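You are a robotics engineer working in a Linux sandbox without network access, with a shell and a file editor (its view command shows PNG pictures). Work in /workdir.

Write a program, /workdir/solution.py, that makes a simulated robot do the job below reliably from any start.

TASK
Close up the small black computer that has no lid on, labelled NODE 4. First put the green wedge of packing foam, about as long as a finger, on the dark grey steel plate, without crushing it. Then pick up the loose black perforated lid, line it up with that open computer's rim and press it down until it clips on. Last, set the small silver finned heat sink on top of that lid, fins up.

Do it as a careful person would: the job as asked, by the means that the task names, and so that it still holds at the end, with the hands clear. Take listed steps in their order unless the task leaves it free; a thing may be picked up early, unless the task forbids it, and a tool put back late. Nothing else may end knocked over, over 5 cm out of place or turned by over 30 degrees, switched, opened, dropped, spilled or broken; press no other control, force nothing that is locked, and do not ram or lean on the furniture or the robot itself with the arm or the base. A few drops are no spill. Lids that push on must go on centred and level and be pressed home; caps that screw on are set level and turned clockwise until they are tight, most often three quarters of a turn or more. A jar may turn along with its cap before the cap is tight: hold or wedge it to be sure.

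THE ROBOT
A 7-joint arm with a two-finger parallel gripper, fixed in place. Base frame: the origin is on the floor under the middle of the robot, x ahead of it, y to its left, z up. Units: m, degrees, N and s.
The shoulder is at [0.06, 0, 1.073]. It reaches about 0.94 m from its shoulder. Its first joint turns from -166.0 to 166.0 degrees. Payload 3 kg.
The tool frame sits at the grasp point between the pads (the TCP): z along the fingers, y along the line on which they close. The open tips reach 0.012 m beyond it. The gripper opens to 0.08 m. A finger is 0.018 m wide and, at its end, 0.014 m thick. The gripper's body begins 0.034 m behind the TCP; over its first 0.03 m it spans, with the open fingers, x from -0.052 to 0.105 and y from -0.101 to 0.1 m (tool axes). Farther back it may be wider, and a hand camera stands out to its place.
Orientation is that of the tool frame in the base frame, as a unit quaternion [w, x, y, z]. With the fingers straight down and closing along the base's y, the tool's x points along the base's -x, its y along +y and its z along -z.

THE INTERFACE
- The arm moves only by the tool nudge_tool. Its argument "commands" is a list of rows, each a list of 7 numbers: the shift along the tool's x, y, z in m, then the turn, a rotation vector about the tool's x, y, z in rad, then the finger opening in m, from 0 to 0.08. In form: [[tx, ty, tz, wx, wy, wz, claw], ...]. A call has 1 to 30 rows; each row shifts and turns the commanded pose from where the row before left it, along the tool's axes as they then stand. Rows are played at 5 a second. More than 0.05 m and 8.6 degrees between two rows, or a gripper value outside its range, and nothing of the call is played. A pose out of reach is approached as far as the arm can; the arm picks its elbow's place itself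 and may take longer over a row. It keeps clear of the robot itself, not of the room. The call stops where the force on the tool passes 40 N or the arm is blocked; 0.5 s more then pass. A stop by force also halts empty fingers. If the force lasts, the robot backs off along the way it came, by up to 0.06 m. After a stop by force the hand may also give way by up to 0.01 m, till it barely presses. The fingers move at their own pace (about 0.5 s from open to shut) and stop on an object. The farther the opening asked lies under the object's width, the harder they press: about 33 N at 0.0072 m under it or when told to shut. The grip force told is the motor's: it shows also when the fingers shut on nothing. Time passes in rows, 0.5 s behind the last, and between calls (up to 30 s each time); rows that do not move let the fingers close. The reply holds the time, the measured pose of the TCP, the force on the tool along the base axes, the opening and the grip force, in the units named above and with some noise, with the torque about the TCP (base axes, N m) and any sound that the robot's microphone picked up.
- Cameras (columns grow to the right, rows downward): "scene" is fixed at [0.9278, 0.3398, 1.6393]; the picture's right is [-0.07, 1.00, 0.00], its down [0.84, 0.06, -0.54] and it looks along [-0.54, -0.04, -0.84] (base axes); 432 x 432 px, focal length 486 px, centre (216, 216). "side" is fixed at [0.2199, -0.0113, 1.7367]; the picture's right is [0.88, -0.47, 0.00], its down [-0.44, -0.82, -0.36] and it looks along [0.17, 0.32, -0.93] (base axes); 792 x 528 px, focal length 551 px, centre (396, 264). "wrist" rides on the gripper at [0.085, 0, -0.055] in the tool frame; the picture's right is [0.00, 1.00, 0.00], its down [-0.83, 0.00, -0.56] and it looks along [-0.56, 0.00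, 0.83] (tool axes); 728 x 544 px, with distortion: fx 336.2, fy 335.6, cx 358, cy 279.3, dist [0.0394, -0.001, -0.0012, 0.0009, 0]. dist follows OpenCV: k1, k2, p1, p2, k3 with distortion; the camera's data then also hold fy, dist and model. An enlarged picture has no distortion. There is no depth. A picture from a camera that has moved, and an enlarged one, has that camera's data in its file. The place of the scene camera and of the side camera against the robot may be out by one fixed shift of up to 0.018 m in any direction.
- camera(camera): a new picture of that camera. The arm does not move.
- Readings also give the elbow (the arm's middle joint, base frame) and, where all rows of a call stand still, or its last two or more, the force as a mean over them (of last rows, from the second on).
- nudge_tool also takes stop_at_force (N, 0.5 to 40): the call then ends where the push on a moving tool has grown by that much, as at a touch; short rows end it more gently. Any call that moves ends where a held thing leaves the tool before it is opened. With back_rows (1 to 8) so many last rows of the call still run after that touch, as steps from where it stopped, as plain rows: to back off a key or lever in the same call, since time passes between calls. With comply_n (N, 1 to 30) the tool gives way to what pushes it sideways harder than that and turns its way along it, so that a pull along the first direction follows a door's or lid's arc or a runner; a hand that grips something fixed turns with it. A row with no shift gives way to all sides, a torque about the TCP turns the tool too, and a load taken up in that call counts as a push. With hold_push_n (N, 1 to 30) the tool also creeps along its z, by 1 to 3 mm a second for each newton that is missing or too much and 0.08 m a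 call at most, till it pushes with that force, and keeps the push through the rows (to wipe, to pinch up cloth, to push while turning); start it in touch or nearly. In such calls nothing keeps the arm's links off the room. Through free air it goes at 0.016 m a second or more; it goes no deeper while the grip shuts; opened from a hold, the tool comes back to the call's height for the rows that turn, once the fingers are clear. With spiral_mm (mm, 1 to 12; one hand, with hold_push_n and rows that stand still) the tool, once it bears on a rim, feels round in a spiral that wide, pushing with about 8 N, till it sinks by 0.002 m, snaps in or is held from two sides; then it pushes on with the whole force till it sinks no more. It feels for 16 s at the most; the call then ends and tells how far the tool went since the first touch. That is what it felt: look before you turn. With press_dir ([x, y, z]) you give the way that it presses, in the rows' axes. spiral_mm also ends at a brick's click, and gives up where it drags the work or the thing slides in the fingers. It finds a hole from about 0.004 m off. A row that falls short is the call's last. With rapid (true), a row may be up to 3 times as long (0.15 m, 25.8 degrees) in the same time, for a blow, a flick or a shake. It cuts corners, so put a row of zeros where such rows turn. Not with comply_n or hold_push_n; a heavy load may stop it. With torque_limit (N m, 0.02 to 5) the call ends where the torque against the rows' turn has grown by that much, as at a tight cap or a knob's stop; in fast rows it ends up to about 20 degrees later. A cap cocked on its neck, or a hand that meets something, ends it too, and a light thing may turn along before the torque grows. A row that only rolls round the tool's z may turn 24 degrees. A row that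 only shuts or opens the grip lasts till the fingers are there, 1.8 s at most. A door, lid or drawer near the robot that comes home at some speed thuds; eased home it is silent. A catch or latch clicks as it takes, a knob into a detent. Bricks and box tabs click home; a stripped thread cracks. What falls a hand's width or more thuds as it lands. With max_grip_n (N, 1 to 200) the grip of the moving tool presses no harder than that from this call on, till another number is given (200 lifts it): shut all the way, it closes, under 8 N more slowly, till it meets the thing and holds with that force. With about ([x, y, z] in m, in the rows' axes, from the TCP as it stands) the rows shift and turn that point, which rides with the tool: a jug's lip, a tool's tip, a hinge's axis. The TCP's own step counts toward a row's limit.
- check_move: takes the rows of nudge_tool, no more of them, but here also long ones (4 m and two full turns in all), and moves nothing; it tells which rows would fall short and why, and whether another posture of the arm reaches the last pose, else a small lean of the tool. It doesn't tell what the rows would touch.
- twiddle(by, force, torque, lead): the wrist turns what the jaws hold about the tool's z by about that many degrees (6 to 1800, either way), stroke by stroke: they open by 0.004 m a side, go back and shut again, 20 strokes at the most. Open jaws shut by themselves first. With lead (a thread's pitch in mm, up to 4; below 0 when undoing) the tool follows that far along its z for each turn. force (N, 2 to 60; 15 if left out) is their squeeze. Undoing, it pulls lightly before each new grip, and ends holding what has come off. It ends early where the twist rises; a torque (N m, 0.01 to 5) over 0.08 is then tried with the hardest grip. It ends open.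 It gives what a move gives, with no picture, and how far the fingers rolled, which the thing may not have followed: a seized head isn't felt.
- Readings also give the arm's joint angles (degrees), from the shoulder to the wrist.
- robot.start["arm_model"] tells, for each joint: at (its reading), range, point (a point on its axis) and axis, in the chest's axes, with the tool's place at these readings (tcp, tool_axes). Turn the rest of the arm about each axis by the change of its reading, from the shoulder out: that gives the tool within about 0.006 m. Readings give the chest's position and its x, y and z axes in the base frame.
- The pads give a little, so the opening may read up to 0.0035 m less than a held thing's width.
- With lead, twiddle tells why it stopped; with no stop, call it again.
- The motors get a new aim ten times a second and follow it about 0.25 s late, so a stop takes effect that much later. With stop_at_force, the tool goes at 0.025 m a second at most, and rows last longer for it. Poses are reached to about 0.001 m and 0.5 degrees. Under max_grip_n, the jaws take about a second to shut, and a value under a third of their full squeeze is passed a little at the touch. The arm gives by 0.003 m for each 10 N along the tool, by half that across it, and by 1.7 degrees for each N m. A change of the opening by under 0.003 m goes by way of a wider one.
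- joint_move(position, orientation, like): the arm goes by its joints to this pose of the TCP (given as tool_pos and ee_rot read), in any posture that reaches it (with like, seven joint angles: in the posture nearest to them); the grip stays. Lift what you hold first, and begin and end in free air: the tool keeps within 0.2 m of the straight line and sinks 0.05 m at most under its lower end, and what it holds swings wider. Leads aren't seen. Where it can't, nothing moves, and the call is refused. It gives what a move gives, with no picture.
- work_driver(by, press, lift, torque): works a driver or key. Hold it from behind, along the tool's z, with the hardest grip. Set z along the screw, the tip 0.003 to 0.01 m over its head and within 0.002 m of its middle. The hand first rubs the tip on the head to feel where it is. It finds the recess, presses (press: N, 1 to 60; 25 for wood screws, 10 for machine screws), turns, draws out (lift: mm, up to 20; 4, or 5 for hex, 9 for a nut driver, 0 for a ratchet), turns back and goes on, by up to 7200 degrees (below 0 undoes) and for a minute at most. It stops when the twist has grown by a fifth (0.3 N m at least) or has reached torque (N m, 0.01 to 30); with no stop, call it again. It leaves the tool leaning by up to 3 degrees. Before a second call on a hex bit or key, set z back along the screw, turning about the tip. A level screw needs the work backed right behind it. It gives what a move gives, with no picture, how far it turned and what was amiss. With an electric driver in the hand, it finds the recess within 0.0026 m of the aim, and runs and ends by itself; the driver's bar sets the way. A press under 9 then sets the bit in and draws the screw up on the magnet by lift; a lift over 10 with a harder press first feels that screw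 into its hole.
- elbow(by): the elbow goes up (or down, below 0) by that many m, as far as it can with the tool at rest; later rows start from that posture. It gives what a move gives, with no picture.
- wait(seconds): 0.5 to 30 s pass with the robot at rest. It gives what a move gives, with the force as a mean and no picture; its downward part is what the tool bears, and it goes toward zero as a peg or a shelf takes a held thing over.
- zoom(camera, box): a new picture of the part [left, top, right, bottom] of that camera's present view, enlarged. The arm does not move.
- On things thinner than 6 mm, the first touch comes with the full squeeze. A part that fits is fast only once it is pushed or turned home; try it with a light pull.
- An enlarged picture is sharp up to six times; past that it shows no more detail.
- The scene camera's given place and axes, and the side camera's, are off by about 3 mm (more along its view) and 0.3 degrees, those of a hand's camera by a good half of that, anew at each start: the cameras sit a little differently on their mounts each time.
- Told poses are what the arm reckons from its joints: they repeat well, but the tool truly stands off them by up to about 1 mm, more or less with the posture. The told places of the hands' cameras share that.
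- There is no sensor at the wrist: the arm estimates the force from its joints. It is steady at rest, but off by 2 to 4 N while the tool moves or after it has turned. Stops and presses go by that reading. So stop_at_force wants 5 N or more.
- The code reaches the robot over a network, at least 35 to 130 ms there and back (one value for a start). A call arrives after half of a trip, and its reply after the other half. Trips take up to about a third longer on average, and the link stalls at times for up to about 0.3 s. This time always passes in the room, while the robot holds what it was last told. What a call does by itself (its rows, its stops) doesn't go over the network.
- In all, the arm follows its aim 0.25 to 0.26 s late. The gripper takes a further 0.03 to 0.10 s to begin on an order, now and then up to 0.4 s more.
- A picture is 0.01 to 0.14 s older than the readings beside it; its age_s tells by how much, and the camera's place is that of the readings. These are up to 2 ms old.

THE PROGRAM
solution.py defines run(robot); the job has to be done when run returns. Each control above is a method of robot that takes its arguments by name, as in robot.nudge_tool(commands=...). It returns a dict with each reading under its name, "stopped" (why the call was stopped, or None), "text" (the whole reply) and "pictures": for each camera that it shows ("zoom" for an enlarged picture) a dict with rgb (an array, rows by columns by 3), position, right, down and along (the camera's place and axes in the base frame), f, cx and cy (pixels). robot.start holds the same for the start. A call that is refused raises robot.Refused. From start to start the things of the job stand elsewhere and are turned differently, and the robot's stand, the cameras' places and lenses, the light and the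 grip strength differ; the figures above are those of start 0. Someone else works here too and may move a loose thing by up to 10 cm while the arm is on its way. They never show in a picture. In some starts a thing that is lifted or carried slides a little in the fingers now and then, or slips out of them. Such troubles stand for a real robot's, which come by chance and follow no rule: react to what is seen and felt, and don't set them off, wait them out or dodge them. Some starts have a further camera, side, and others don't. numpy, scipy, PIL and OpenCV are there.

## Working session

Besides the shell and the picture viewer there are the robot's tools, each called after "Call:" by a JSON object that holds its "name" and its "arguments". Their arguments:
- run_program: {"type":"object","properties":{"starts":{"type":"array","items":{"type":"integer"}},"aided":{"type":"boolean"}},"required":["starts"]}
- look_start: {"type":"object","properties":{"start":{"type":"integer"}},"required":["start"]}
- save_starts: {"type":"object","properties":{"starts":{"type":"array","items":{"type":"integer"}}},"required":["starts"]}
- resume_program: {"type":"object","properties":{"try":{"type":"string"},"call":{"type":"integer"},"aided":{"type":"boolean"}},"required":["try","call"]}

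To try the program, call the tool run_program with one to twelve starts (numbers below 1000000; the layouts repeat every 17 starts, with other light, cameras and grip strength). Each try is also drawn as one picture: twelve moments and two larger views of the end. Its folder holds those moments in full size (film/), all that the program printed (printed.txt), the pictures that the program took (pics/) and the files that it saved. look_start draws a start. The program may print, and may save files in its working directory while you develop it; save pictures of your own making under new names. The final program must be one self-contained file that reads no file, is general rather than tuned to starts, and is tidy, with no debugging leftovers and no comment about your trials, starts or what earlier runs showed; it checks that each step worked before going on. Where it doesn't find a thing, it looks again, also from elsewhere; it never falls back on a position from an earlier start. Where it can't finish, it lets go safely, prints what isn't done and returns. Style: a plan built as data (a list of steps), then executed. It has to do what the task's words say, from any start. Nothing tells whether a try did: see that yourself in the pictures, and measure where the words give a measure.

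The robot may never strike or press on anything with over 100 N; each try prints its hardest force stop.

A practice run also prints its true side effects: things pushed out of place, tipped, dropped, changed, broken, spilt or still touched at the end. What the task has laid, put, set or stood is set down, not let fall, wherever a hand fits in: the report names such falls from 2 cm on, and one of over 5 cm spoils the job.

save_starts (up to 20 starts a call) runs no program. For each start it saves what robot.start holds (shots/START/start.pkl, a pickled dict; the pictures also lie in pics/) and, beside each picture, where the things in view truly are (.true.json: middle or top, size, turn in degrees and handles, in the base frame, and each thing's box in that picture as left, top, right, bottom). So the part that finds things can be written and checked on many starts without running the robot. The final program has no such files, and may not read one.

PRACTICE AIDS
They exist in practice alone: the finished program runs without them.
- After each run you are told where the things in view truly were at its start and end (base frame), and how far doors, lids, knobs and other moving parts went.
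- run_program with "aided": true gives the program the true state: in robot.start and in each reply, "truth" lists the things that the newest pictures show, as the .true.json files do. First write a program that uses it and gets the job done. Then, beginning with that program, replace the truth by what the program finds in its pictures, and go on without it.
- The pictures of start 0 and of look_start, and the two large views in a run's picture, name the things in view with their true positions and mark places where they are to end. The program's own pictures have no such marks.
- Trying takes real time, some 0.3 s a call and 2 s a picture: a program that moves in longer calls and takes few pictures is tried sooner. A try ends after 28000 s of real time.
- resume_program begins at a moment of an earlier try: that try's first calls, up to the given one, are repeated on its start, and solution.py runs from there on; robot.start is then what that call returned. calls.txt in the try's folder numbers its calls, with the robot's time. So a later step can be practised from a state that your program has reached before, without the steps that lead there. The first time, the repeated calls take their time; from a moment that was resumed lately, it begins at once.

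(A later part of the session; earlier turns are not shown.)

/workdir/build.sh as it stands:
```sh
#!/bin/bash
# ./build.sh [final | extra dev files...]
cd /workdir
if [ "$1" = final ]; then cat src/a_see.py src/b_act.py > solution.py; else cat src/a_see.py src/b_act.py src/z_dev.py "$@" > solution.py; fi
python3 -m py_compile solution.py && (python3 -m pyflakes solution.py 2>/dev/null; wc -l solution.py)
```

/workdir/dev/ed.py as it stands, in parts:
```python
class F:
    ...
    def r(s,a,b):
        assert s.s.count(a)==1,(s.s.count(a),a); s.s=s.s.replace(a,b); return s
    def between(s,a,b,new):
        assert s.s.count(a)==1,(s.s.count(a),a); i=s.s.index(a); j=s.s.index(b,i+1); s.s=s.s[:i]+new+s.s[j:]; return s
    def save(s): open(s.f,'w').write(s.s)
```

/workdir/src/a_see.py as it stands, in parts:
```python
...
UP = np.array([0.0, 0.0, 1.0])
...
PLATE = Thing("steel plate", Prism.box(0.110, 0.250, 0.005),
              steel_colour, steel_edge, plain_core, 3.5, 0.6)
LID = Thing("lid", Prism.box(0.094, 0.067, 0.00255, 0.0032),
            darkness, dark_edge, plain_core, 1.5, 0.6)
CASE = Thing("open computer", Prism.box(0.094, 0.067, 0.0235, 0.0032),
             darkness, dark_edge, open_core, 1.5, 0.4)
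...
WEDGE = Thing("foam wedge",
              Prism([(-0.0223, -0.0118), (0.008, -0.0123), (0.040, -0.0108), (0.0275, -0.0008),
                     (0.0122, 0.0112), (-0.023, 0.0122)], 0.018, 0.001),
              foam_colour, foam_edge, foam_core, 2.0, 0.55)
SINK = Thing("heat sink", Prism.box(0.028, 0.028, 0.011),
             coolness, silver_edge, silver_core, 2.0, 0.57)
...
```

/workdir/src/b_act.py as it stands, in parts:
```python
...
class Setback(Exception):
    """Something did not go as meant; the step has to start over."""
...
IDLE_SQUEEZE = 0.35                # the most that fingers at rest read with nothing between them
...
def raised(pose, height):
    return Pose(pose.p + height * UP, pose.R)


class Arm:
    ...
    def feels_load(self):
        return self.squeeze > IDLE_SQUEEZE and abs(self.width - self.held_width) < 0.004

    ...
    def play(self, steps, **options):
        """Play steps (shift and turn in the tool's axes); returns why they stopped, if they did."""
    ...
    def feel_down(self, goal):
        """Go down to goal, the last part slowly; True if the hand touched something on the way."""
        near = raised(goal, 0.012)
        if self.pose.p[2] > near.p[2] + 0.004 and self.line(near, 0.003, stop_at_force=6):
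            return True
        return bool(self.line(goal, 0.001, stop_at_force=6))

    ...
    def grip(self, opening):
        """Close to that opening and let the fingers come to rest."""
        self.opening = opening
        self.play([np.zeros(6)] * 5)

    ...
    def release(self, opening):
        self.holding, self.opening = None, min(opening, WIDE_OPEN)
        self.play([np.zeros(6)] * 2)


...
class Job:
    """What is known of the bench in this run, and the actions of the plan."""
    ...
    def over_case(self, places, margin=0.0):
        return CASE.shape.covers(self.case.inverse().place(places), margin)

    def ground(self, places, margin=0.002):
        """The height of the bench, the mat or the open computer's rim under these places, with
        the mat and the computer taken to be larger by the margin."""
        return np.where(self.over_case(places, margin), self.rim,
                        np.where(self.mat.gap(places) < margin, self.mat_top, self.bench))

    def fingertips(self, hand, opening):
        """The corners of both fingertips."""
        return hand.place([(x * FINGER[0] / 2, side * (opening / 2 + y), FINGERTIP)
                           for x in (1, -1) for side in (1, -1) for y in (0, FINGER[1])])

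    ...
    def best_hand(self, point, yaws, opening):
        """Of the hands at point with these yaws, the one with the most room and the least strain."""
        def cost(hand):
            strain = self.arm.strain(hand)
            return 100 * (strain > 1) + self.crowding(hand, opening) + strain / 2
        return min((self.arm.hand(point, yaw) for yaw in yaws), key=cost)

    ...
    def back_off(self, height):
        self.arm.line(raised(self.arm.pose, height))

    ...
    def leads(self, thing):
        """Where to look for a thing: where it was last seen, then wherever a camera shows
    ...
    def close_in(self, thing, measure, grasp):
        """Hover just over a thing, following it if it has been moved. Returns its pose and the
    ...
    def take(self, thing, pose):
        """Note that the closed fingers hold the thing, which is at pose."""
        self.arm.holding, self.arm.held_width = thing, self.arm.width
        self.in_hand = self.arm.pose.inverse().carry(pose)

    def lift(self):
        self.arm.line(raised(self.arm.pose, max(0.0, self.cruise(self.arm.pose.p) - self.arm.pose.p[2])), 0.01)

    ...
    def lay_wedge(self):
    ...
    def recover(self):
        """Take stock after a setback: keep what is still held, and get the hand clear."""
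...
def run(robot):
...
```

```bash
cd /workdir && cat src/a_see.py
```

```text
"""Close up the open computer: foam wedge onto the steel plate, lid clipped on, heat sink on top.

The fixed cameras tell roughly where things are, the wrist camera measures each thing just before
the hand goes to it, and touch and sound confirm the rest. PLAN, at the end, lists the steps.
Units are metres, degrees and newtons; places are in the base frame unless a name says otherwise.
"""
from collections import namedtuple

import cv2
import numpy as np
from scipy.optimize import least_squares
from scipy.spatial.transform import Rotation, Slerp

UP = np.array([0.0, 0.0, 1.0])


# ---------------------------------------------------------------------------------- geometry

def turn(vector):
    """Rotation matrix (or a stack of them) for a rotation vector in degrees."""
    return Rotation.from_rotvec(np.radians(vector)).as_matrix()


def unit(vector):
    return vector / (np.linalg.norm(vector, axis=-1, keepdims=True) + 1e-12)


def ramp(value, low, high):
    """0 at low, 1 at high, linear in between."""
    return np.clip((value - low) / (high - low), 0.0, 1.0)


def apart(a, b):
    """Horizontal distance."""
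    return np.linalg.norm((a - b)[..., :2], axis=-1)


def at_height(point, z):
    return np.array([point[0], point[1], z])


class Pose(namedtuple("Pose", "p R")):
    """The middle p and the axes (the columns of R) of a thing or of the tool."""

    def place(self, local):
        return self.p + np.asarray(local) @ self.R.T

    def carry(self, local_pose):
        return Pose(self.place(local_pose.p), self.R @ local_pose.R)

    def inverse(self):
        return Pose(-self.p @ self.R, self.R.T)

    @property
    def yaw(self):
        return np.degrees(np.arctan2(self.R[1, 0], self.R[0, 0]))

    @property
    def tilt(self):
        return np.degrees(np.arccos(min(1.0, abs(self.R[2, 2]))))


class Prism:
    """A convex upright prism with rounded corners: points along its edges, each with the normals
    of the two faces that meet there, and points inside it."""

    def __init__(self, corners, height, radius=0.0):
        corners = np.c_[corners, np.zeros(len(corners))]
        sides = np.roll(corners, -1, axis=0) - corners
        lengths, normals = np.linalg.norm(sides, axis=1), np.cross(unit(sides), UP)
        edges = []
        for i, (corner, length, normal) in enumerate(zip(corners, lengths, normals)):
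            gap = (radius + 0.001) / length
            for cap in (UP, -UP):
                edges += [(corner + s * sides[i] + cap * height / 2, normal, cap, 0.0)
                          for s in np.linspace(gap, 1 - gap, 3 * round(32 * length / lengths.sum()))]
            axis = corner - radius * (normal + normals[i - 1])
            edges += [(axis + s * height * UP, normal, normals[i - 1], radius)
                      for s in np.linspace(-0.4, 0.4, 3 * round(20 * height / lengths.sum()))]
        self.edges = [np.array(column) for column in zip(*edges)]
        ring = np.linspace(corners, corners + sides, 3, endpoint=False).reshape(-1, 3)
        self.core = np.r_[0.65 * ring, 0.3 * corners]
        self.vertices = np.r_[corners + UP * height / 2, corners - UP * height / 2]
        self.width, self.length = sorted(np.ptp(corners[:, :2], axis=0))
        self.height = height

    @classmethod
    def box(cls, length, width, height, radius=0.0):
        signs = np.array([(1, 1), (-1, 1), (-1, -1), (1, -1)])
        return cls(signs * (length / 2, width / 2), height, radius)

    def covers(self, local, margin=0.0):
        """Whether points in the prism's frame are over or under the box round it."""
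        return (np.abs(local[..., :2]) < self.vertices[:, :2].max(0) + margin).all(-1)

    def outline(self, eyes, every=1):
        """For eyes (n, 3) in the prism's frame: edge points, the direction that leads out of the
        silhouette at each, and whether each lies on the silhouette."""
        points, one, other, radii = (column[every // 2::every] for column in self.edges)
        to_one, to_other = (eyes @ face.T - (points * face).sum(1) for face in (one, other))
        outward = unit(np.abs(to_other)[..., None] * one + np.abs(to_one)[..., None] * other)
        return points + radii[:, None] * outward, outward, (to_one > 0) != (to_other > 0)


# ---------------------------------------------------------------------------------- pictures

class View:
    """A picture with its camera. Colours are NaN where the picture shows nothing of use."""

    def __init__(self, picture, shift=0.0):
        self.eye = np.array(picture["position"], float) + shift
        self.axes = np.array([picture[key] for key in ("right", "down", "along")], float)
        self.focal = np.array([picture["f"], picture.get("fy", picture["f"])], float)
        self.centre = np.array([picture["cx"], picture["cy"]], float) - 0.5
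        self.dist = picture.get("dist")
        self.rgb = cv2.GaussianBlur(np.asarray(picture["rgb"], np.float32), (0, 0), 0.7)

    @property
    def pose(self):
        return Pose(self.eye, Rotation.from_matrix(self.axes.T).as_matrix())

    def aim(self, z, through=None):
        """Where the camera's axis, or its line of sight through a point, is at the height z."""
        sight = self.axes[2] if through is None else through - self.eye
        return self.eye + sight * (z - self.eye[2]) / sight[..., 2:]

    def balance(self, cast):
        """Take that much greenness (one number, or one for each pixel) out of the picture."""
        self.rgb[..., 1] = (self.rgb[..., 1] + 8) * np.exp(-cast) - 8
        return self

    def pixels(self, points):
        x, y, depth = np.moveaxis((points - self.eye) @ self.axes.T, -1, 0)
        depth = np.maximum(depth, 0.3 * np.hypot(x, y) + 1e-6)
        x, y = x / depth, y / depth
        if self.dist is not None:
            k1, k2, p1, p2, k3 = map(float, self.dist)
            r2 = x * x + y * y
            gain = 1 + r2 * (k1 + r2 * (k2 + r2 * k3)) + 2 * (p1 * y + p2 * x)
            x, y = x * gain + p2 * r2, y * gain + p1 * r2
        return np.stack([x, y], -1) * self.focal + self.centre

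    def read(self, pixels):
        return cv2.remap(self.rgb, pixels.astype(np.float32), None, cv2.INTER_LINEAR,
                         borderMode=cv2.BORDER_CONSTANT, borderValue=(np.nan,) * 3)

    def colours(self, points):
        """Logarithmic colours at a 2-D array of places."""
        return np.log(self.read(self.pixels(points)) + 8)

    def silhouette(self, points):
        mask = np.zeros(self.rgb.shape[:2], np.uint8)
        cv2.fillConvexPoly(mask, cv2.convexHull(np.round(self.pixels(points)).astype(np.int32)), 1)
        return mask > 0

    def hide(self, points):
        self.rgb[self.silhouette(points)] = np.nan

    def grain(self, point):
        """The size of a pixel at that place."""
        return np.linalg.norm(point - self.eye) / self.focal[0]

    def edges(self, points, outward, reach):
        """The strongest dark-to-bright edge within reach (pixels) of each point: where it is,
        its normal in the picture, and whether it is distinct."""
        pixels = self.pixels(points)
        ahead = self.pixels(points + 0.001 * outward) - pixels
        along = self.pixels(points + 0.001 * np.cross(outward, unit(points - self.eye))) - pixels
        normals = unit(along[:, ::-1] * (1, -1))
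        normals *= np.sign((normals * ahead).sum(-1, keepdims=True))
        steps = np.arange(-reach - 1, reach + 1.25, 0.5)
        profile = self.read(pixels[:, None] + steps[:, None] * normals[:, None]) @ LUMINANCE
        dark, bright = np.maximum(profile[:, :-4], 0), np.maximum(profile[:, 4:], 0)
        contrast = np.nan_to_num((bright - dark) / (bright + dark + 20))
        rise = np.nan_to_num(bright ** GAMMA - dark ** GAMMA)
        steps = steps[2:-2]
        offset = steps[contrast.argmax(1)]
        for _ in range(2):
            weight = np.maximum(rise, 0) ** 2 * ramp(np.abs(steps - offset[:, None]), 2.5, 2.0)
            offset = (weight * steps).sum(1) / (weight.sum(1) + 1e-9)
        distinct = (contrast.max(1) > 0.08) & np.isfinite(profile).all(1)
        return pixels + offset[:, None] * normals, normals, distinct


def grid(centre, radius, step):
    """A level square of places around centre."""
    ticks = np.arange(-radius, radius + step / 2, step)
    x, y = np.meshgrid(ticks, ticks)
    return centre + np.stack([x, y, np.zeros_like(x)], -1)


def local_mean(values, width):
    """Mean over a window so many cells wide, leaving out NaN."""
    known = np.isfinite(values).astype(np.float32)
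    total, share = (cv2.GaussianBlur(a, (0, 0), width / 3.5) for a in (np.nan_to_num(values), known))
    return np.where(known > 0, total / (share + 1e-6), np.nan)


def peaks(places, values, spacing, count):
    """The places of the highest values, at least spacing apart."""
    values, found = np.nan_to_num(values, nan=-np.inf), []
    while len(found) < count and np.isfinite(values.max()):
        found.append(places[np.unravel_index(values.argmax(), values.shape)])
        values[apart(places, found[-1]) < spacing] = -np.inf
    return found


LUMINANCE = np.float32([0.5, 0.4, 0.1])
GAMMA = 2.2                        # turns pixel values into light, in which blur is even
MAT_GREEN = 0.07                   # the mat's greenness in a view without a colour cast


def darkness(colours):
    return -colours @ LUMINANCE


def greenness(colours):
    return colours @ np.float32([-0.65, 1.0, -0.35])


def greyness(colours):
    """High for grey, low for the warm brown of the bench."""
    return colours[..., 1] - colours[..., 0]


def coolness(colours):
    """High for bare metal, low for the bench."""
    return colours[..., 2] - colours[..., 0]


# ---------------------------------------------------------------------------------- the things

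def dark_edge(inside, outside):
    darker = darkness(inside) - darkness(outside)
    return np.tanh(np.maximum(darker - 0.1, 0) / 0.5) * ramp(darkness(inside), -4.7, -4.1)


def steel_edge(inside, outside):
    darker = darkness(inside) - darkness(outside)
    return (ramp(greyness(inside) - greyness(outside), 0.015, 0.08) * ramp(darker, -0.45, -0.2)
            * ramp(greenness(inside), 0.06, 0.03))


def steel_colour(colours):
    bench = np.nanmedian(colours, axis=(0, 1))
    return steel_edge(colours, bench) * ramp(darkness(colours) - darkness(bench), 1.3, 1.0)


def foam_colour(colours):
    """Greener than the bench and the plate, less so than a circuit board."""
    green = greenness(colours)
    return ramp(green, 0.028, 0.052) * ramp(green, 0.25, 0.2) * ramp(colours[..., 1], 3.4, 3.8)


def foam_edge(inside, outside):
    return foam_colour(inside) * (1 - foam_colour(outside))


def silver_edge(inside, outside):
    """Bare metal mirrors the room, so any change of colour may be its edge."""
    step = inside - outside
    return ramp(np.abs(coolness(step)) + np.abs(greenness(step)) + np.abs(darkness(step)) / 8, 0.05, 0.25)


def plain_core(core, rim):
    return ramp(np.abs(darkness(core) - darkness(rim)), 0.7, 0.35)


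def open_core(core, rim):
    """An open computer shows some green board or green foam, where a closed one is black."""
    return ramp(masked_mean(ramp(greenness(core), 0.0, 0.04), True), 0.1, 0.4)[:, None]


def silver_core(core, rim):
    return ramp(coolness(core) - coolness(rim), -0.25, -0.1)


def foam_core(core, rim):
    return foam_colour(core)


# cue: the colour measure in which it stands out; edge, core: how well colours suit it (0 to 1);
# blur: how many pixels its outline is smeared; enough: the likeness from which it counts as seen.
Thing = namedtuple("Thing", "name shape cue edge core blur enough")

PLATE = Thing("steel plate", Prism.box(0.110, 0.250, 0.005),
              steel_colour, steel_edge, plain_core, 3.5, 0.6)
LID = Thing("lid", Prism.box(0.094, 0.067, 0.00255, 0.0032),
            darkness, dark_edge, plain_core, 1.5, 0.6)
CASE = Thing("open computer", Prism.box(0.094, 0.067, 0.0235, 0.0032),
             darkness, dark_edge, open_core, 1.5, 0.4)
CLOSED = Thing("closed computer", Prism.box(0.094, 0.067, 0.02605, 0.0032),
               darkness, dark_edge, plain_core, 1.5, 0.3)
WEDGE = Thing("foam wedge",
              Prism([(-0.0223, -0.0118), (0.008, -0.0123), (0.040, -0.0108), (0.0275, -0.0008),
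                     (0.0122, 0.0112), (-0.023, 0.0122)], 0.018, 0.001),
              foam_colour, foam_edge, foam_core, 2.0, 0.55)
SINK = Thing("heat sink", Prism.box(0.028, 0.028, 0.011),
             coolness, silver_edge, silver_core, 2.0, 0.57)
FIN_PITCH = 0.0038


def masked_mean(values, mask):
    mask = mask & np.isfinite(values)
    return np.where(mask, values, 0).sum(1) / np.maximum(mask.sum(1), 1)


def likeness(view, thing, middles, axes, band):
    """How well the view bears out each pose of the thing, from 0 to 1. Colours are compared a
    band inside and outside of the silhouette; what is out of sight counts as doubtful."""
    def colours(local):
        return view.colours(middles[:, None] + local @ axes.transpose(0, 2, 1))

    eyes = np.einsum("ni,nij->nj", view.eye - middles, axes)
    points, outward, on_outline = thing.shape.outline(eyes, every=3)
    band = max(band, thing.blur * view.grain(middles[0]))
    inside, outside = colours(points - band * outward), colours(points + band * outward)
    edge = masked_mean(np.nan_to_num(thing.edge(inside, outside), nan=0.4), on_outline)
    rim = masked_mean(inside, on_outline[..., None])[:, None]
    return edge * masked_mean(thing.core(colours(thing.shape.core), rim), True)


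def search(views, thing, seeds, shift, rise, yaw=180.0, tilt=0.0, count=300):
    """The best (likeness, pose) near the seed poses, by a random search that narrows. The other
    arguments tell how far off the seeds may be; height changes along the line of sight."""
    random = np.random.default_rng(0)
    seed_middles, seed_axes = np.array([s.p for s in seeds]), np.array([s.R for s in seeds])
    sight = views[-1].eye - seed_middles
    doubt = np.array([shift, shift, rise, tilt, tilt, yaw])
    per_length = np.array([sight[0, 2], 120.0, 120.0, 80.0]) / thing.shape.length
    origins = np.arange(4 * count) % len(seeds)
    offsets = random.normal(size=(len(origins), 6)) * doubt
    offsets[:len(seeds)] = 0
    for spread in np.geomspace(0.7 * shift, 0.5 * views[-1].grain(seed_middles[0]), 10):
        middles = (seed_middles[origins] + offsets[:, :3] * (1, 1, 0)
                   + offsets[:, 2:3] * (sight / sight[:, 2:])[origins])
        axes = turn(offsets[:, 3:] * (1, 1, 0)) @ turn(offsets[:, 3:] * UP) @ seed_axes[origins]
        band = np.clip(spread, 0.0012, thing.shape.width / 5)
        scores = np.mean([likeness(view, thing, middles, axes, band) for view in views], axis=0)
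        order = np.argsort(0.004 * ((offsets / (doubt + 1e-9))[:, :5] ** 2).sum(1) - scores)
        kept = np.resize(order[:count // 12], count)
        noise = random.normal(size=(count, 6)) * np.minimum(doubt, spread * np.r_[1, 1, per_length])
        noise[:count // 12] = 0
        origins, offsets = origins[kept], offsets[kept] + 0.6 * noise
    return scores[order[0]], Pose(middles[order[0]], axes[order[0]])


def spot(view, thing, z, allowed, rise, count=10):
    """Candidates (likeness, pose) for a thing that lies about level, at about the height z and
    in an allowed place, the best first."""
    shape = thing.shape
    step = shape.width / 8
    places = grid(z * UP, 1.0, step)
    colours = view.colours(places)
    colours[~allowed(places)] = np.nan
    if np.isnan(colours).all():
        return []
    cue = thing.cue(colours)
    stands_out = local_mean(cue, shape.width / step) - local_mean(cue, 1.6 * shape.length / step)
    found = [search([view], thing, [Pose(place, np.eye(3))], shape.length / 7, rise, count=150)
             for place in peaks(places, stands_out, shape.length * 0.7, count)]
    return sorted((entry for entry in found if allowed(entry[1].p)), key=lambda entry: -entry[0])


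def fit_edges(views, model, doubt, reaches):
    """Least-squares fit of a model to dark-to-bright edges. model(view, offsets) gives points and
    their directions to the bright side; doubt is how large each offset is likely to be. Returns
    the offsets and the share of the visible points that have an edge on them."""
    offsets, doubt = np.zeros(len(doubt)), np.array(doubt, float)

    def misses(trial):
        return np.concatenate([
            ((view.pixels(model(view, trial)[0][used]) - pixels[used]) * normals[used]).sum(1)
            for view, pixels, normals, used in found])

    for reach in reaches:
        found, visible = [], 0
        for view in views:
            points, outward, wanted = model(view, offsets)
            pixels, normals, distinct = view.edges(points, outward, reach)
            found.append((view, pixels, normals, wanted & distinct))
            visible += (wanted & np.isfinite(view.colours(points[None])[0, :, 0])).sum()
        offsets = least_squares(lambda trial: np.r_[soften(misses(trial), reach / 6), trial / doubt],
                                offsets, x_scale=doubt, max_nfev=20).x
    return offsets, (np.abs(misses(offsets)) < 1.8).sum() / max(visible, 12)


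def soften(misses, scale):
    """Residuals whose squares give the Cauchy loss, so that stray edges count little."""
    return np.sign(misses) * scale * np.sqrt(np.log1p((misses / scale) ** 2))


def refine(views, shape, pose, doubt, reaches=(8, 4, 3)):
    """(share, pose) of a black thing fitted to its outline. doubt tells how far it may be shifted
    along and turned about its own axes."""
    def moved(offsets):
        return pose.carry(Pose(offsets[:3], turn(offsets[3:])))

    def model(view, offsets):
        trial = moved(offsets)
        points, outward, on_outline = shape.outline(trial.inverse().place(view.eye)[None])
        return trial.place(points[0]), outward[0] @ trial.R.T, on_outline[0]

    offsets, share = fit_edges(views, model, doubt, reaches)
    return share, moved(offsets)


def find_fins(view, centre, radius):
    """(likeness, pose) of the square of even stripes that upright fins make, for a heat sink whose
    middle is as high as centre."""
    step = FIN_PITCH / 4.2
    window = (round(SINK.shape.width / step) | 1,) * 2
    lift = 0.35 * SINK.shape.height * UP
    places = grid(centre + lift, radius + SINK.shape.width, step)
    shade = darkness(view.colours(places))
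    detail = np.clip(np.nan_to_num(shade - local_mean(shade, 7)), -0.12, 0.12)
    energy = cv2.blur(detail * detail, window) + 0.045 ** 2
    within = apart(places, centre) <= radius
    ticks = 2j * np.pi * np.arange(len(places)) * step / FIN_PITCH

    def strongest(angle):
        across = turn(angle * UP)[:, 1]
        wave = detail * np.outer(*np.exp(across[[1, 0], None] * ticks).astype(np.complex64))
        power = cv2.blur(wave.real, window) ** 2 + cv2.blur(wave.imag, window) ** 2
        evenness = np.sqrt(2 * power / energy)
        cell = np.unravel_index((cv2.blur(evenness, (7, 7)) * within).argmax(), evenness.shape)
        return evenness[cell], angle, cell

    _, angle, _ = max(map(strongest, range(0, 180, 5)))
    evenness, angle, cell = max(map(strongest, range(angle - 3, angle + 4)))
    return evenness, Pose(places[cell] - lift, turn(angle * UP))


def spot_sink(view, centre, radius):
    """(likeness, pose) of the heat sink around centre, judged by its stripes and its outline."""
    squares = spot(view, SINK, centre[2], lambda places: apart(places, centre) < radius, 0.0, 3)
    found = []
    for _, seed in [find_fins(view, centre, radius)] + squares[:2]:
        evenness, fins = find_fins(view, seed.p, 0.005)
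        outline, square = search([view], SINK, [fins], 0.003, 0.0, yaw=0.0, count=60)
        found.append((0.7 * evenness + 0.3 * outline, Pose((fins.p + 2 * square.p) / 3, fins.R)))
    return max(found, key=lambda entry: entry[0])


def surface_height(views, centre, heights):
    """The height at which two views agree best about the pattern around centre, and how well."""
    def agreement(z):
        places = grid(at_height(centre, z), 0.15, 0.0015)
        shades = [darkness(view.colours(places)) for view in views]
        a, b = (np.clip(np.nan_to_num(shade - local_mean(shade, 12)), -0.1, 0.1) for shade in shades)
        return (a * b).sum() / np.sqrt((a * a).sum() * (b * b).sum() + 1e-9)

    z = max(heights, key=agreement)
    z = max(z + np.linspace(-0.006, 0.006, 25), key=agreement)
    return z, agreement(z)


def green_cast(view, case):
    """How much too green the view shows the mat round the open computer."""
    places = grid(case.p - UP * CASE.shape.height / 2, 0.09, 0.003)
    green = local_mean(greenness(view.colours(places)), 3)[np.abs(apart(places, case.p) - 0.072) < 0.012]
    return np.nanpercentile(green, 75) - MAT_GREEN if np.isfinite(green).any() else 0.0


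class Mat:
    """The raised green mat that the computers stand on, as far as one view shows it."""

    def __init__(self, view, case, true_middle):
        """case is the open computer as that view shows it; its true middle corrects the view."""
        places = grid(case.p - UP * CASE.shape.height / 2, 0.7, 0.004)
        colours = view.colours(places)
        green = local_mean(greenness(colours), 3)
        beside = np.abs(apart(places, case.p) - 0.07) < 0.012
        threshold = 0.65 * (MAT_GREEN + green_cast(view, case)) + 0.35 * np.nanpercentile(green, 30)
        mask = cv2.morphologyEx(np.uint8(green > threshold), cv2.MORPH_OPEN, np.ones((3, 3)))
        _, labels = cv2.connectedComponents(cv2.dilate(mask | beside, np.ones((7, 7))))
        ours = (labels == labels[beside][0]) & (mask > 0)
        points = np.r_[places[ours], case.place(CASE.shape.vertices)]
        points += true_middle - view.aim(true_middle[2], case.p)
        self.outline = cv2.convexHull(np.float32(points[:, :2]))[:, 0]

    def gap(self, points):
        """How far the points are outside of the mat; below 0 over it."""
        sides = unit(np.roll(self.outline, -1, axis=0) - self.outline)
        normals = sides[:, ::-1] * (1, -1)
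        return (points[..., :2] @ normals.T - (self.outline * normals).sum(1)).max(-1)
```

```bash
cd /workdir; ls; ls runs* tries* 2>/dev/null | tail -40; cat dev/ed.py; cat dev/lg; cat dev/sum.py; cat dev/rp.py
```

```text
__pycache__
build.sh
dev
mont.py
pics
runs
shots
solution.py
src
start0
tab.py
005_start7
005_start8
005_start9
006_start10
006_start11
006_start12
006_start13
006_start14
006_start15
006_start16
006_start17
006_start18
006_start5
006_start6
006_start8
007_start0
011_start0
012_start0
013_start0
014_start0
015_start0
016_start0
016_start1
016_start2
016_start3
016_start4
016_start5
016_start8
016_start9
017_start1
017_start11
017_start12
017_start13
017_start15
017_start2
017_start8
017_start9
018_start13
019_start13
020_start2
class F:
    def __init__(s,f): s.f='/workdir/src/'+f; s.s=open(s.f).read()
    def r(s,a,b):
        assert s.s.count(a)==1,(s.s.count(a),a); s.s=s.s.replace(a,b); return s
    def between(s,a,b,new):
        assert s.s.count(a)==1,(s.s.count(a),a); i=s.s.index(a); j=s.s.index(b,i+1); s.s=s.s[:i]+new+s.s[j:]; return s
    def save(s): open(s.f,'w').write(s.s)
#!/bin/bash
# dev/lg run from to  : compact log lines
grep -v -e "camera {'camera': 'wrist'}$" -e '^spot ' /workdir/runs/$1/log.txt | awk '/^search foam/{l=$0;n++;next} {if(n==1)print l; n=0; print}' | sed -e 's/ q \[[^]]*\]//; s/Pose//; s/ t[0-9.]*$//; s/nudge //; s/{.stop_at_force.: 6}/S6/; s/l; the commanded pose is now the measured one/LEFT/; s/ the row.s line, as far along as the tool got/TOUCH/; s/camera {.camera.: //; s/, /,/g; s/  */ /g' | cut -c1-170 | sed -n "${2:-1},${3:-\$}p"
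import sys,glob,json,os,re,numpy as np
for d in sorted(glob.glob('/workdir/runs/'+sys.argv[1]),key=lambda d:int(d.split('start')[-1])):
    L=open(d+'/log.txt').read().split('\n'); out=[]
    for i,l in enumerate(L):
        if l.startswith('!!'):
            c=[x for x in L[:i] if x.startswith('  #')][-1]
            out.append(c.split()[0]+' '+l[12:-2][-38:]+' '+' '.join(re.findall(r'[WLHC]=\[[^]]*\]',c)).replace(', ',','))
    print(os.path.basename(d),*out,sep='\n   ')
import sys,time,pickle,json,glob,os,types; sys.path[:0]=['/workdir/dev']
exec(compile(open('/workdir/src/a_see.py').read()+open('/workdir/src/b_act.py').read(),'sol','exec'))
from util import load
from PIL import Image
np.set_printoptions(precision=2,suppress=True,linewidth=200)
def replay(d,want=lambda p:True):
    d=glob.glob('/workdir/runs/'+d)[0]; P=json.load(open(d+'/pics.json'))
    F=[f for f in sorted(glob.glob(d+'/pics/*.png')) if not os.path.basename(f).startswith('000')]
    for p,f in zip(P,F):
        p['file']=f; p['tool']=tool=Pose(np.array(p['p']),np.array(p['R'])); p['S']={k:np.array(x) for k,x in p['S'].items()}; p['cam']=f.split('_')[-1][:-4]; p['run']=os.path.basename(d)
        if not want(p): continue
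        v=View(load(f),tool.R@p['lens'] if p['cam']=='wrist' else 0).balance(p.get('cast',0) if p['cam']=='wrist' else 0)
        if p['cam']=='wrist':
            for s in (1,-1): v.hide(tool.place([[x*hx,s*(p['w']/2+y),z] for x in (1,-1) for hx,ys,z in ((0.0105,(-0.001,0.015),0.0135),(0.012,(-0.001,0.03),-0.036)) for y in ys]))
        yield p,v
def job_of(d):
    J=pickle.load(open(glob.glob('/workdir/runs/'+d)[0]+'/job.pkl','rb')); j=Job.__new__(Job); j.bench=J['bench']; j.case=Pose(*J['case']); j.middle=J['middle']
    j.mat=Mat.__new__(Mat); j.mat.outline=J['mat']; j.arm=Arm.__new__(Arm); j.arm.shoulder=np.array([.06,0,1.073]); j.arm.holding=None; j.last_seen={}; return j
def draw(v,p,items,c=None,size=(480,360),gamma=0.8):
    im=(255*(load(p['file'])['rgb']/255.)**gamma).astype(np.uint8)
    for th,q in items:
        if q is None: continue
        V=q.place(th.shape.vertices); n=len(V)//2
        for W,col in ((V[n:],(0,128,255)),(V[:n],(255,0,0))): cv2.polylines(im,[np.round(v.pixels(W)*8).astype(np.int32)],True,col,1,cv2.LINE_AA,3)
    if c is None: im=cv2.resize(im,size,interpolation=cv2.INTER_AREA)
    else: im=cv2.getRectSubPix(im,size,tuple(v.pixels(c)))
    cv2.putText(im,'%s #%d'%(p['run'],p['n']),(3,12),0,0.45,(0,255,255)); return im
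def sheet(tiles,n,f='a'):
    tiles=tiles+[tiles[0]*0]*(-len(tiles)%n); Image.fromarray(np.vstack([np.hstack(tiles[i:i+n]) for i in range(0,len(tiles),n)])).save('/workdir/pics/%s.png'%f)
```

View /workdir/start0/pics/000_scene.png

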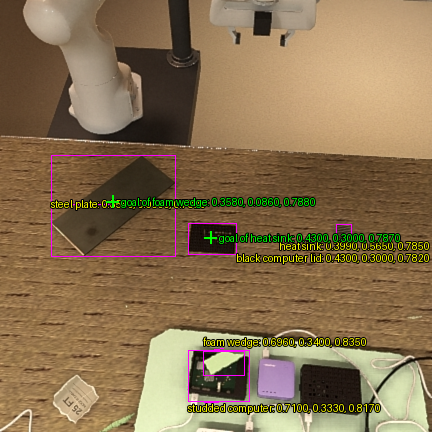

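```bash
cd /workdir && dev/lg 017_start11 1 200 | grep -v '^search\|^refine' | sed -n 14,75p | cut -c1-150; ls dev
```

```text
 #14 15.8 6 [0.3832,-0.6928,0.8787] F [2.0,0.7,-0.4] w 0.08 0.0 
measure_wedge -> ([ 0.3822 -0.6948 0.838 ] yaw 30.8 tilt 0.4)
 #16 17.4 2 [0.3822,-0.6943,0.8786] F [2.6,1.2,-0.9] w 0.08 0.1 
 #17 18.6 2 [0.3822,-0.6943,0.8787] F [2.4,1.2,-0.8] w 0.0421 0.0 
 #18 21.1 10 S6 [0.3824,-0.6954,0.8543] F [-1.3,0.5,-1.3] w 0.0421 0.1 
 #19 24.3 13 S6 [0.3822,-0.6953,0.842] F [-0.1,-0.7,2.2] w 0.0421 0.1 
 #20 26.0 5 [0.3822,-0.6953,0.842] F [-0.4,-0.7,1.6] w 0.0339 0.2 
 #21 27.6 5 [0.3822,-0.6953,0.842] F [-0.3,-0.9,1.6] w 0.0269 0.0 W=[0.39,-0.697,0.835,179.0,13.0]
 #22 29.1 5 [0.3821,-0.6959,0.8442] F [-0.3,-2.2,1.3] w 0.0199 1.4 LEFT W=[0.39,-0.698,0.836,177.0,8.0] C=[0.383,-0.708,0.817,-2.0,0.0]
 #23 30.5 4 [0.3822,-0.6957,0.8661] F [1.5,-2.4,0.2] w 0.0187 0.1 W=[0.376,-0.702,0.831,139.0,41.0]
!! Setback('the fingers lost their hold on the foam wedge')
== recover
 #24 31.3 1 [0.3822,-0.6957,0.866] F [1.6,-2.5,0.2] w 0.0187 0.1 
 #25 32.0 1 [0.3822,-0.6957,0.866] F [1.5,-2.3,0.3] w 0.0187 0.0 
 #26 32.8 1 [0.3822,-0.6957,0.866] F [1.5,-2.3,0.2] w 0.0187 0.0 
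 #27 33.9 2 [0.3822,-0.6957,0.866] F [1.3,-2.3,0.2] w 0.0339 0.1 
 #28 34.9 2 [0.3822,-0.6957,0.866] F [1.3,-2.3,0.1] w 0.0339 0.0 
== pick_wedge
 #29 36.0 3 [0.3819,-0.6946,0.9183] F [0.2,-0.4,0.3] w 0.0796 0.1 
measure_wedge -> ([ 0.3663 -0.7008 0.8406] yaw -16.5 tilt 89.1)
 #31 38.9 8 [0.3666,-0.701,0.8853] F [-1.6,-1.3,-0.3] w 0.0796 0.1 
measure_wedge -> ([ 0.3644 -0.6964 0.8391] yaw -26.7 tilt 14.4)
 #33 40.9 3 [0.3649,-0.6963,0.8841] F [-1.8,-1.0,2.3] w 0.0796 0.1 
 #34 42.1 2 [0.3639,-0.6965,0.8844] F [-2.2,-1.3,2.0] w 0.0417 0.1 
 #35 44.9 11 S6 [0.3641,-0.6964,0.8537] F [0.3,0.0,-2.0] w 0.0417 0.1 
 #36 48.0 13 S6 [0.3641,-0.6967,0.8432] F [-0.9,0.0,-0.9] w 0.0417 0.0 
 #37 49.8 5 [0.364,-0.6967,0.8432] F [-0.7,0.0,-0.9] w 0.0335 0.1 
 #38 51.5 5 [0.364,-0.6967,0.8434] F [-1.7,-0.7,0.2] w 0.0265 0.3 W=[0.377,-0.702,0.831,139.0,43.0]
 #39 52.6 5 [0.3645,-0.6977,0.8481] F [-0.3,-0.2,1.4] w 0.0191 0.1 LEFT W=[0.377,-0.701,0.831,140.0,43.0] C=[0.383,-0.707,0.817,-3.0,0.0]
 #40 54.4 5 [0.3645,-0.698,0.8493] F [-0.2,-1.5,1.7] w 0.0133 1.0 W=[0.377,-0.702,0.831,136.0,36.0]
 #41 55.7 4 [0.3642,-0.6974,0.8739] F [-2.0,0.4,0.4] w 0.0129 0.1 W=[0.377,-0.701,0.831,138.0,40.0]
!! Setback('the fingers lost their hold on the foam wedge')
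== recover
 #42 56.5 1 [0.3642,-0.6974,0.8738] F [-1.9,0.3,0.5] w 0.0129 0.2 
 #43 57.2 1 [0.3642,-0.6974,0.8739] F [-1.9,0.3,0.5] w 0.0129 0.0 
 #44 58.0 1 [0.3642,-0.6974,0.8738] F [-1.9,0.4,0.6] w 0.0129 0.0 
 #45 59.1 2 [0.3642,-0.6974,0.8738] F [-1.9,0.7,0.7] w 0.0281 0.1 
 #46 60.1 2 [0.3642,-0.6974,0.8738] F [-1.9,0.8,0.7] w 0.0281 0.1 
== pick_wedge
 #47 61.2 3 [0.3643,-0.6969,0.9183] F [0.0,0.1,1.7] w 0.08 0.0 
measure_wedge -> ([ 0.3641 -0.6927 0.8459] yaw -31.7 tilt 12.1)
 #49 63.0 2 [0.3645,-0.6922,0.8897] F [-1.8,0.9,0.3] w 0.08 0.0 
measure_wedge -> ([ 0.3668 -0.6902 0.8417] yaw 156.1 tilt 73.7)
 #51 64.9 3 [0.3666,-0.6906,0.8904] F [-1.7,1.0,0.8] w 0.08 0.1 
 #52 66.1 2 [0.3666,-0.6906,0.8904] F [-1.4,1.0,0.7] w 0.0421 0.0 
 #53 69.2 13 S6 [0.367,-0.6907,0.8547] F [2.1,-1.0,0.3] w 0.0421 0.2 
 #54 72.6 14 S6 [0.3669,-0.6906,0.8423] F [-1.2,-2.2,-0.4] w 0.0421 0.0 
 #55 74.3 5 [0.3669,-0.6907,0.8424] F [-0.6,-1.9,-0.9] w 0.0339 0.4 W=[0.377,-0.7,0.831,136.0,42.0] C=[0.383,-0.706,0.817,-3.0,0.0]
 #56 75.9 5 [0.3668,-0.6906,0.8424] F [-0.9,-1.5,-1.2] w 0.0277 2.2 LEFT W=[0.378,-0.7,0.831,132.0,44.0] C=[0.384,-0.705,0.817,-4.0,0.0]
 #57 77.2 4 [0.3669,-0.6903,0.8692] F [-0.3,0.6,-1.9] w 0.0269 0.8 W=[0.378,-0.699,0.858,132.0,44.0]
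== lay_wedge
 #58 79.4 8 [0.39,-0.5208,0.8314] F [0.1,1.9,0.4] w 0.0269 0.4 W=[0.401,-0.53,0.82,132.0,44.0]
 #59 'scene'}
 #60 83.5 15 [-0.0087,-0.573,0.8502] F [-1.0,-0.8,-0.2] w 0.0269 0.1 W=[0.006,-0.572,0.839,180.0,44.0]
!! Setback('the fingers lost their hold on the foam wedge')
== recover
 #61 84.3 1 [-0.0083,-0.5731,0.8502] F [-1.2,-1.1,-0.3] w 0.0269 0.7 
 #62 85.2 2 [-0.0083,-0.5731,0.8502] F [-1.1,-1.1,-0.4] w 0.0269 0.5 
== lay_wedge
 #63 'scene'}
 #64 86.7 2 [-0.0108,-0.5662,0.8516] F [-0.9,-1.4,-0.8] w 0.0269 0.6 W=[0.004,-0.565,0.84,180.0,44.0]
 #66 88.0 3 [-0.0046,-0.5801,0.8119] F [1.1,-1.0,2.1] w 0.0269 0.8 W=[0.01,-0.579,0.804,179.0,43.0]
aided1.py
aided2.py
cal.pkl
core.py
e1.py
e2.py
e3.py
ed.py
fit_models.py
lg
lib0.py
rp.py
show.py
sum.py
t1.py
t2.py
t3.py
u1.py
u2.py
u3.py
u4.py
u5.py
u6.py
u7.py
u8.py
u9.py
util.py
v1.py
v2.py
v3.py
v4.py
```

```bash
cd /workdir && cat solution.py | head -60; head -30 runs/020_start2/printed.txt | cut -c1-200
```

```text
import numpy as np
def run(robot):
    f=open('log.txt','w')
    def n(rows,**k): return robot.nudge_tool(commands=rows,**k)
    Z=lambda o,dz=0:[0,0,dz,0,0,0,o]
    r=robot.start
    for z in (0.845,0.844,0.846,0.843,0.842,0.841,0.847):
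        out=[]
        for mg in (3.5,3.5):
            r0=n([Z(0.036,r['tool_pos'][2]-z)],max_grip_n=200)
            a=n([Z(0)],max_grip_n=mg); b=n([Z(0)]*5)
            out.append(' '.join('%.1f/%.1f/%.0f%s'%(x['width']*1000,x['gripper_force'],x['wrist_force'][2]-r0['wrist_force'][2],'' if not x['stopped'] else 'L' if 'left' in x['stopped'] else 'S') for x in (a,b)))
            r=n([Z(0.036)]*2,max_grip_n=200)
        print(z,r0['tool_pos'][2],' | '.join(out),[(t['centre'],t['tilt']) for t in b['truth'] if t['name']=='foam wedge'],file=f,flush=True)
```

```bash
cd /workdir/dev && cat > /tmp/e.py <<'EOF'
from ed import F
f=F('b_act.py')
f.between('''    def grip(self, opening):''','''    def release(self''','''    def grip(self, force=FULL_SQUEEZE):
        """Shut the fingers with no more than that force and let them come to rest."""
        self.opening = 0.0
        self.play([np.zeros(6)], max_grip_n=force)
        self.play([np.zeros(6)] * 3)

    def still_holds(self):
        """Whether the load is felt in most of a few readings at rest."""
        thing, self.holding, felt = self.holding, None, 0
        for _ in range(3):
            self.play([np.zeros(6)])
            felt += self.feels_load()
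        self.holding = thing if felt > 1 else None
        return felt > 1

''')
f.r('''IDLE_SQUEEZE = 0.35                # the most that fingers at rest read with nothing between them
''','''FULL_SQUEEZE = 200                 # as a limit on the grip, this means none
''')
f.r('''return self.squeeze > IDLE_SQUEEZE and abs(self.width - self.held_width) < 0.004''',
'''"""The fingers stay told to shut, so they close as soon as the load is gone."""
        return self.width > 0.5 * self.held_width''')
f.r('''self.width, self.squeeze, self.joints = reply["width"], reply["gripper_force"], reply["joint angles"]''','''self.width, self.joints = reply["width"], reply["joint angles"]''')
f.between('FOAM_OPENINGS = (','CLIP_FORCE =','''FOAM_OPENING, FOAM_SQUEEZE = 0.042, 3
''')
f.between('''    def wedge_grasp(self''','''    def lay_wedge(self''','''    def spot_plate(self):
        """Know roughly where it is, so as not to search for it with the wedge in hand."""
        for _, guess in self.leads(PLATE):
            self.last_seen[PLATE.name] = guess
            return
        raise Missing(PLATE)

    def wedge_grasp(self, wedge):
        """Over the wedge's thick part. The pads hold foam best with their middles either level
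        with its top or well below that."""
        hand = self.best_hand(wedge.p + 0.008 * UP, wedge.yaw + np.array([0, 180]), FOAM_OPENING)
        tips = self.fingertips(hand, FOAM_OPENING)
        clearance = 0.004 if self.over_case(wedge.p) and not self.wedge_touched else 0.0015
        return raised(hand, (self.ground(tips) + clearance - tips[:, 2]).max())

    def pick_wedge(self):
        arm = self.arm
        self.last_seen.setdefault(WEDGE.name, self.case)
        wedge, hand = self.close_in(WEDGE, self.measure_wedge, self.wedge_grasp)
        arm.release(FOAM_OPENING)
        if arm.feel_down(hand):
            self.back_off(0.002)
        self.wedge_touched = True
        arm.grip(FOAM_SQUEEZE)
        if not 0.010 < arm.width < 0.032:
            raise Setback("the fingers missed the foam wedge")
        self.take(WEDGE, wedge)
        self.lift()

''')
f.r('''        self.in_hand = None        # pose of the held thing in the tool frame
''','''        self.in_hand = None        # pose of the held thing in the tool frame
        self.wedge_touched = False
''')
f.r('''the step has to start over."""

''','''the step has to start over."""
    cost = 1


class Missing(Setback):
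    """A search from all sides has failed; it is not worth repeating often."""
    cost = 7

    def __init__(self, thing):
        super().__init__(f"the {thing.name} is nowhere to be seen")

''')
f.r('''raise Setback(f"the {thing.name} is nowhere to be seen")''','raise Missing(thing)')
f.r('''raise Setback("the open computer is nowhere to be seen")''','raise Missing(CASE)')
f.between('# fetch takes the step','def run(robot)','''# fetch takes the step's thing into the hand; it is left out of a new try while the thing is held.
# patience is how much the step's setbacks may cost before the job is given up.
Step = namedtuple("Step", "what fetch actions patience")

PLAN = [
    Step("measure the bench", None, [Job.measure_bench], 3),
    Step("find the open computer", None, [Job.measure_case], 8),
    Step("find the steel plate", None, [Job.spot_plate], 8),
    Step("put the foam wedge on the steel plate", Job.pick_wedge, [Job.lay_wedge, Job.check_wedge], 20),
    Step("clip the lid onto the open computer", Job.pick_lid, [Job.press_lid_on], 20),
    Step("see that the lid is on", None, [Job.check_lid], 3),
    Step("set the heat sink on the lid, fins up", Job.pick_sink, [Job.set_sink_down, Job.check_sink], 20),
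    Step("take the hand away", None, [Job.withdraw], 2),
]
GIVE_UP = Step("let go and take the hand away", None, [Job.put_aside, Job.withdraw], 3)


def carry_out(job, step):
    """Run a step, over again after each setback; True once it went through."""
    spent = 0
    while spent < step.patience:
        try:
            if spent or step is GIVE_UP:
                job.recover()
            if step.fetch and not job.arm.holding:
                step.fetch(job)
            for action in step.actions:
                action(job)
            return True
        except (Setback, job.robot.Refused) as setback:
            print(f"Setback while trying to {step.what}: {setback}")
            spent += getattr(setback, "cost", 1)
    return False


''')
f.r('''        arm.grip(0.0)
        if abs(arm.width - LID''','''        arm.grip()
        if abs(arm.width - LID''').r('''        arm.grip(0.0)
        if abs(arm.width - SINK''','''        arm.grip()
        if abs(arm.width - SINK''')
f.save()
EOF
python3 - < /tmp/e.py && cd .. && ./build.sh
```

```text
1338 solution.py
```

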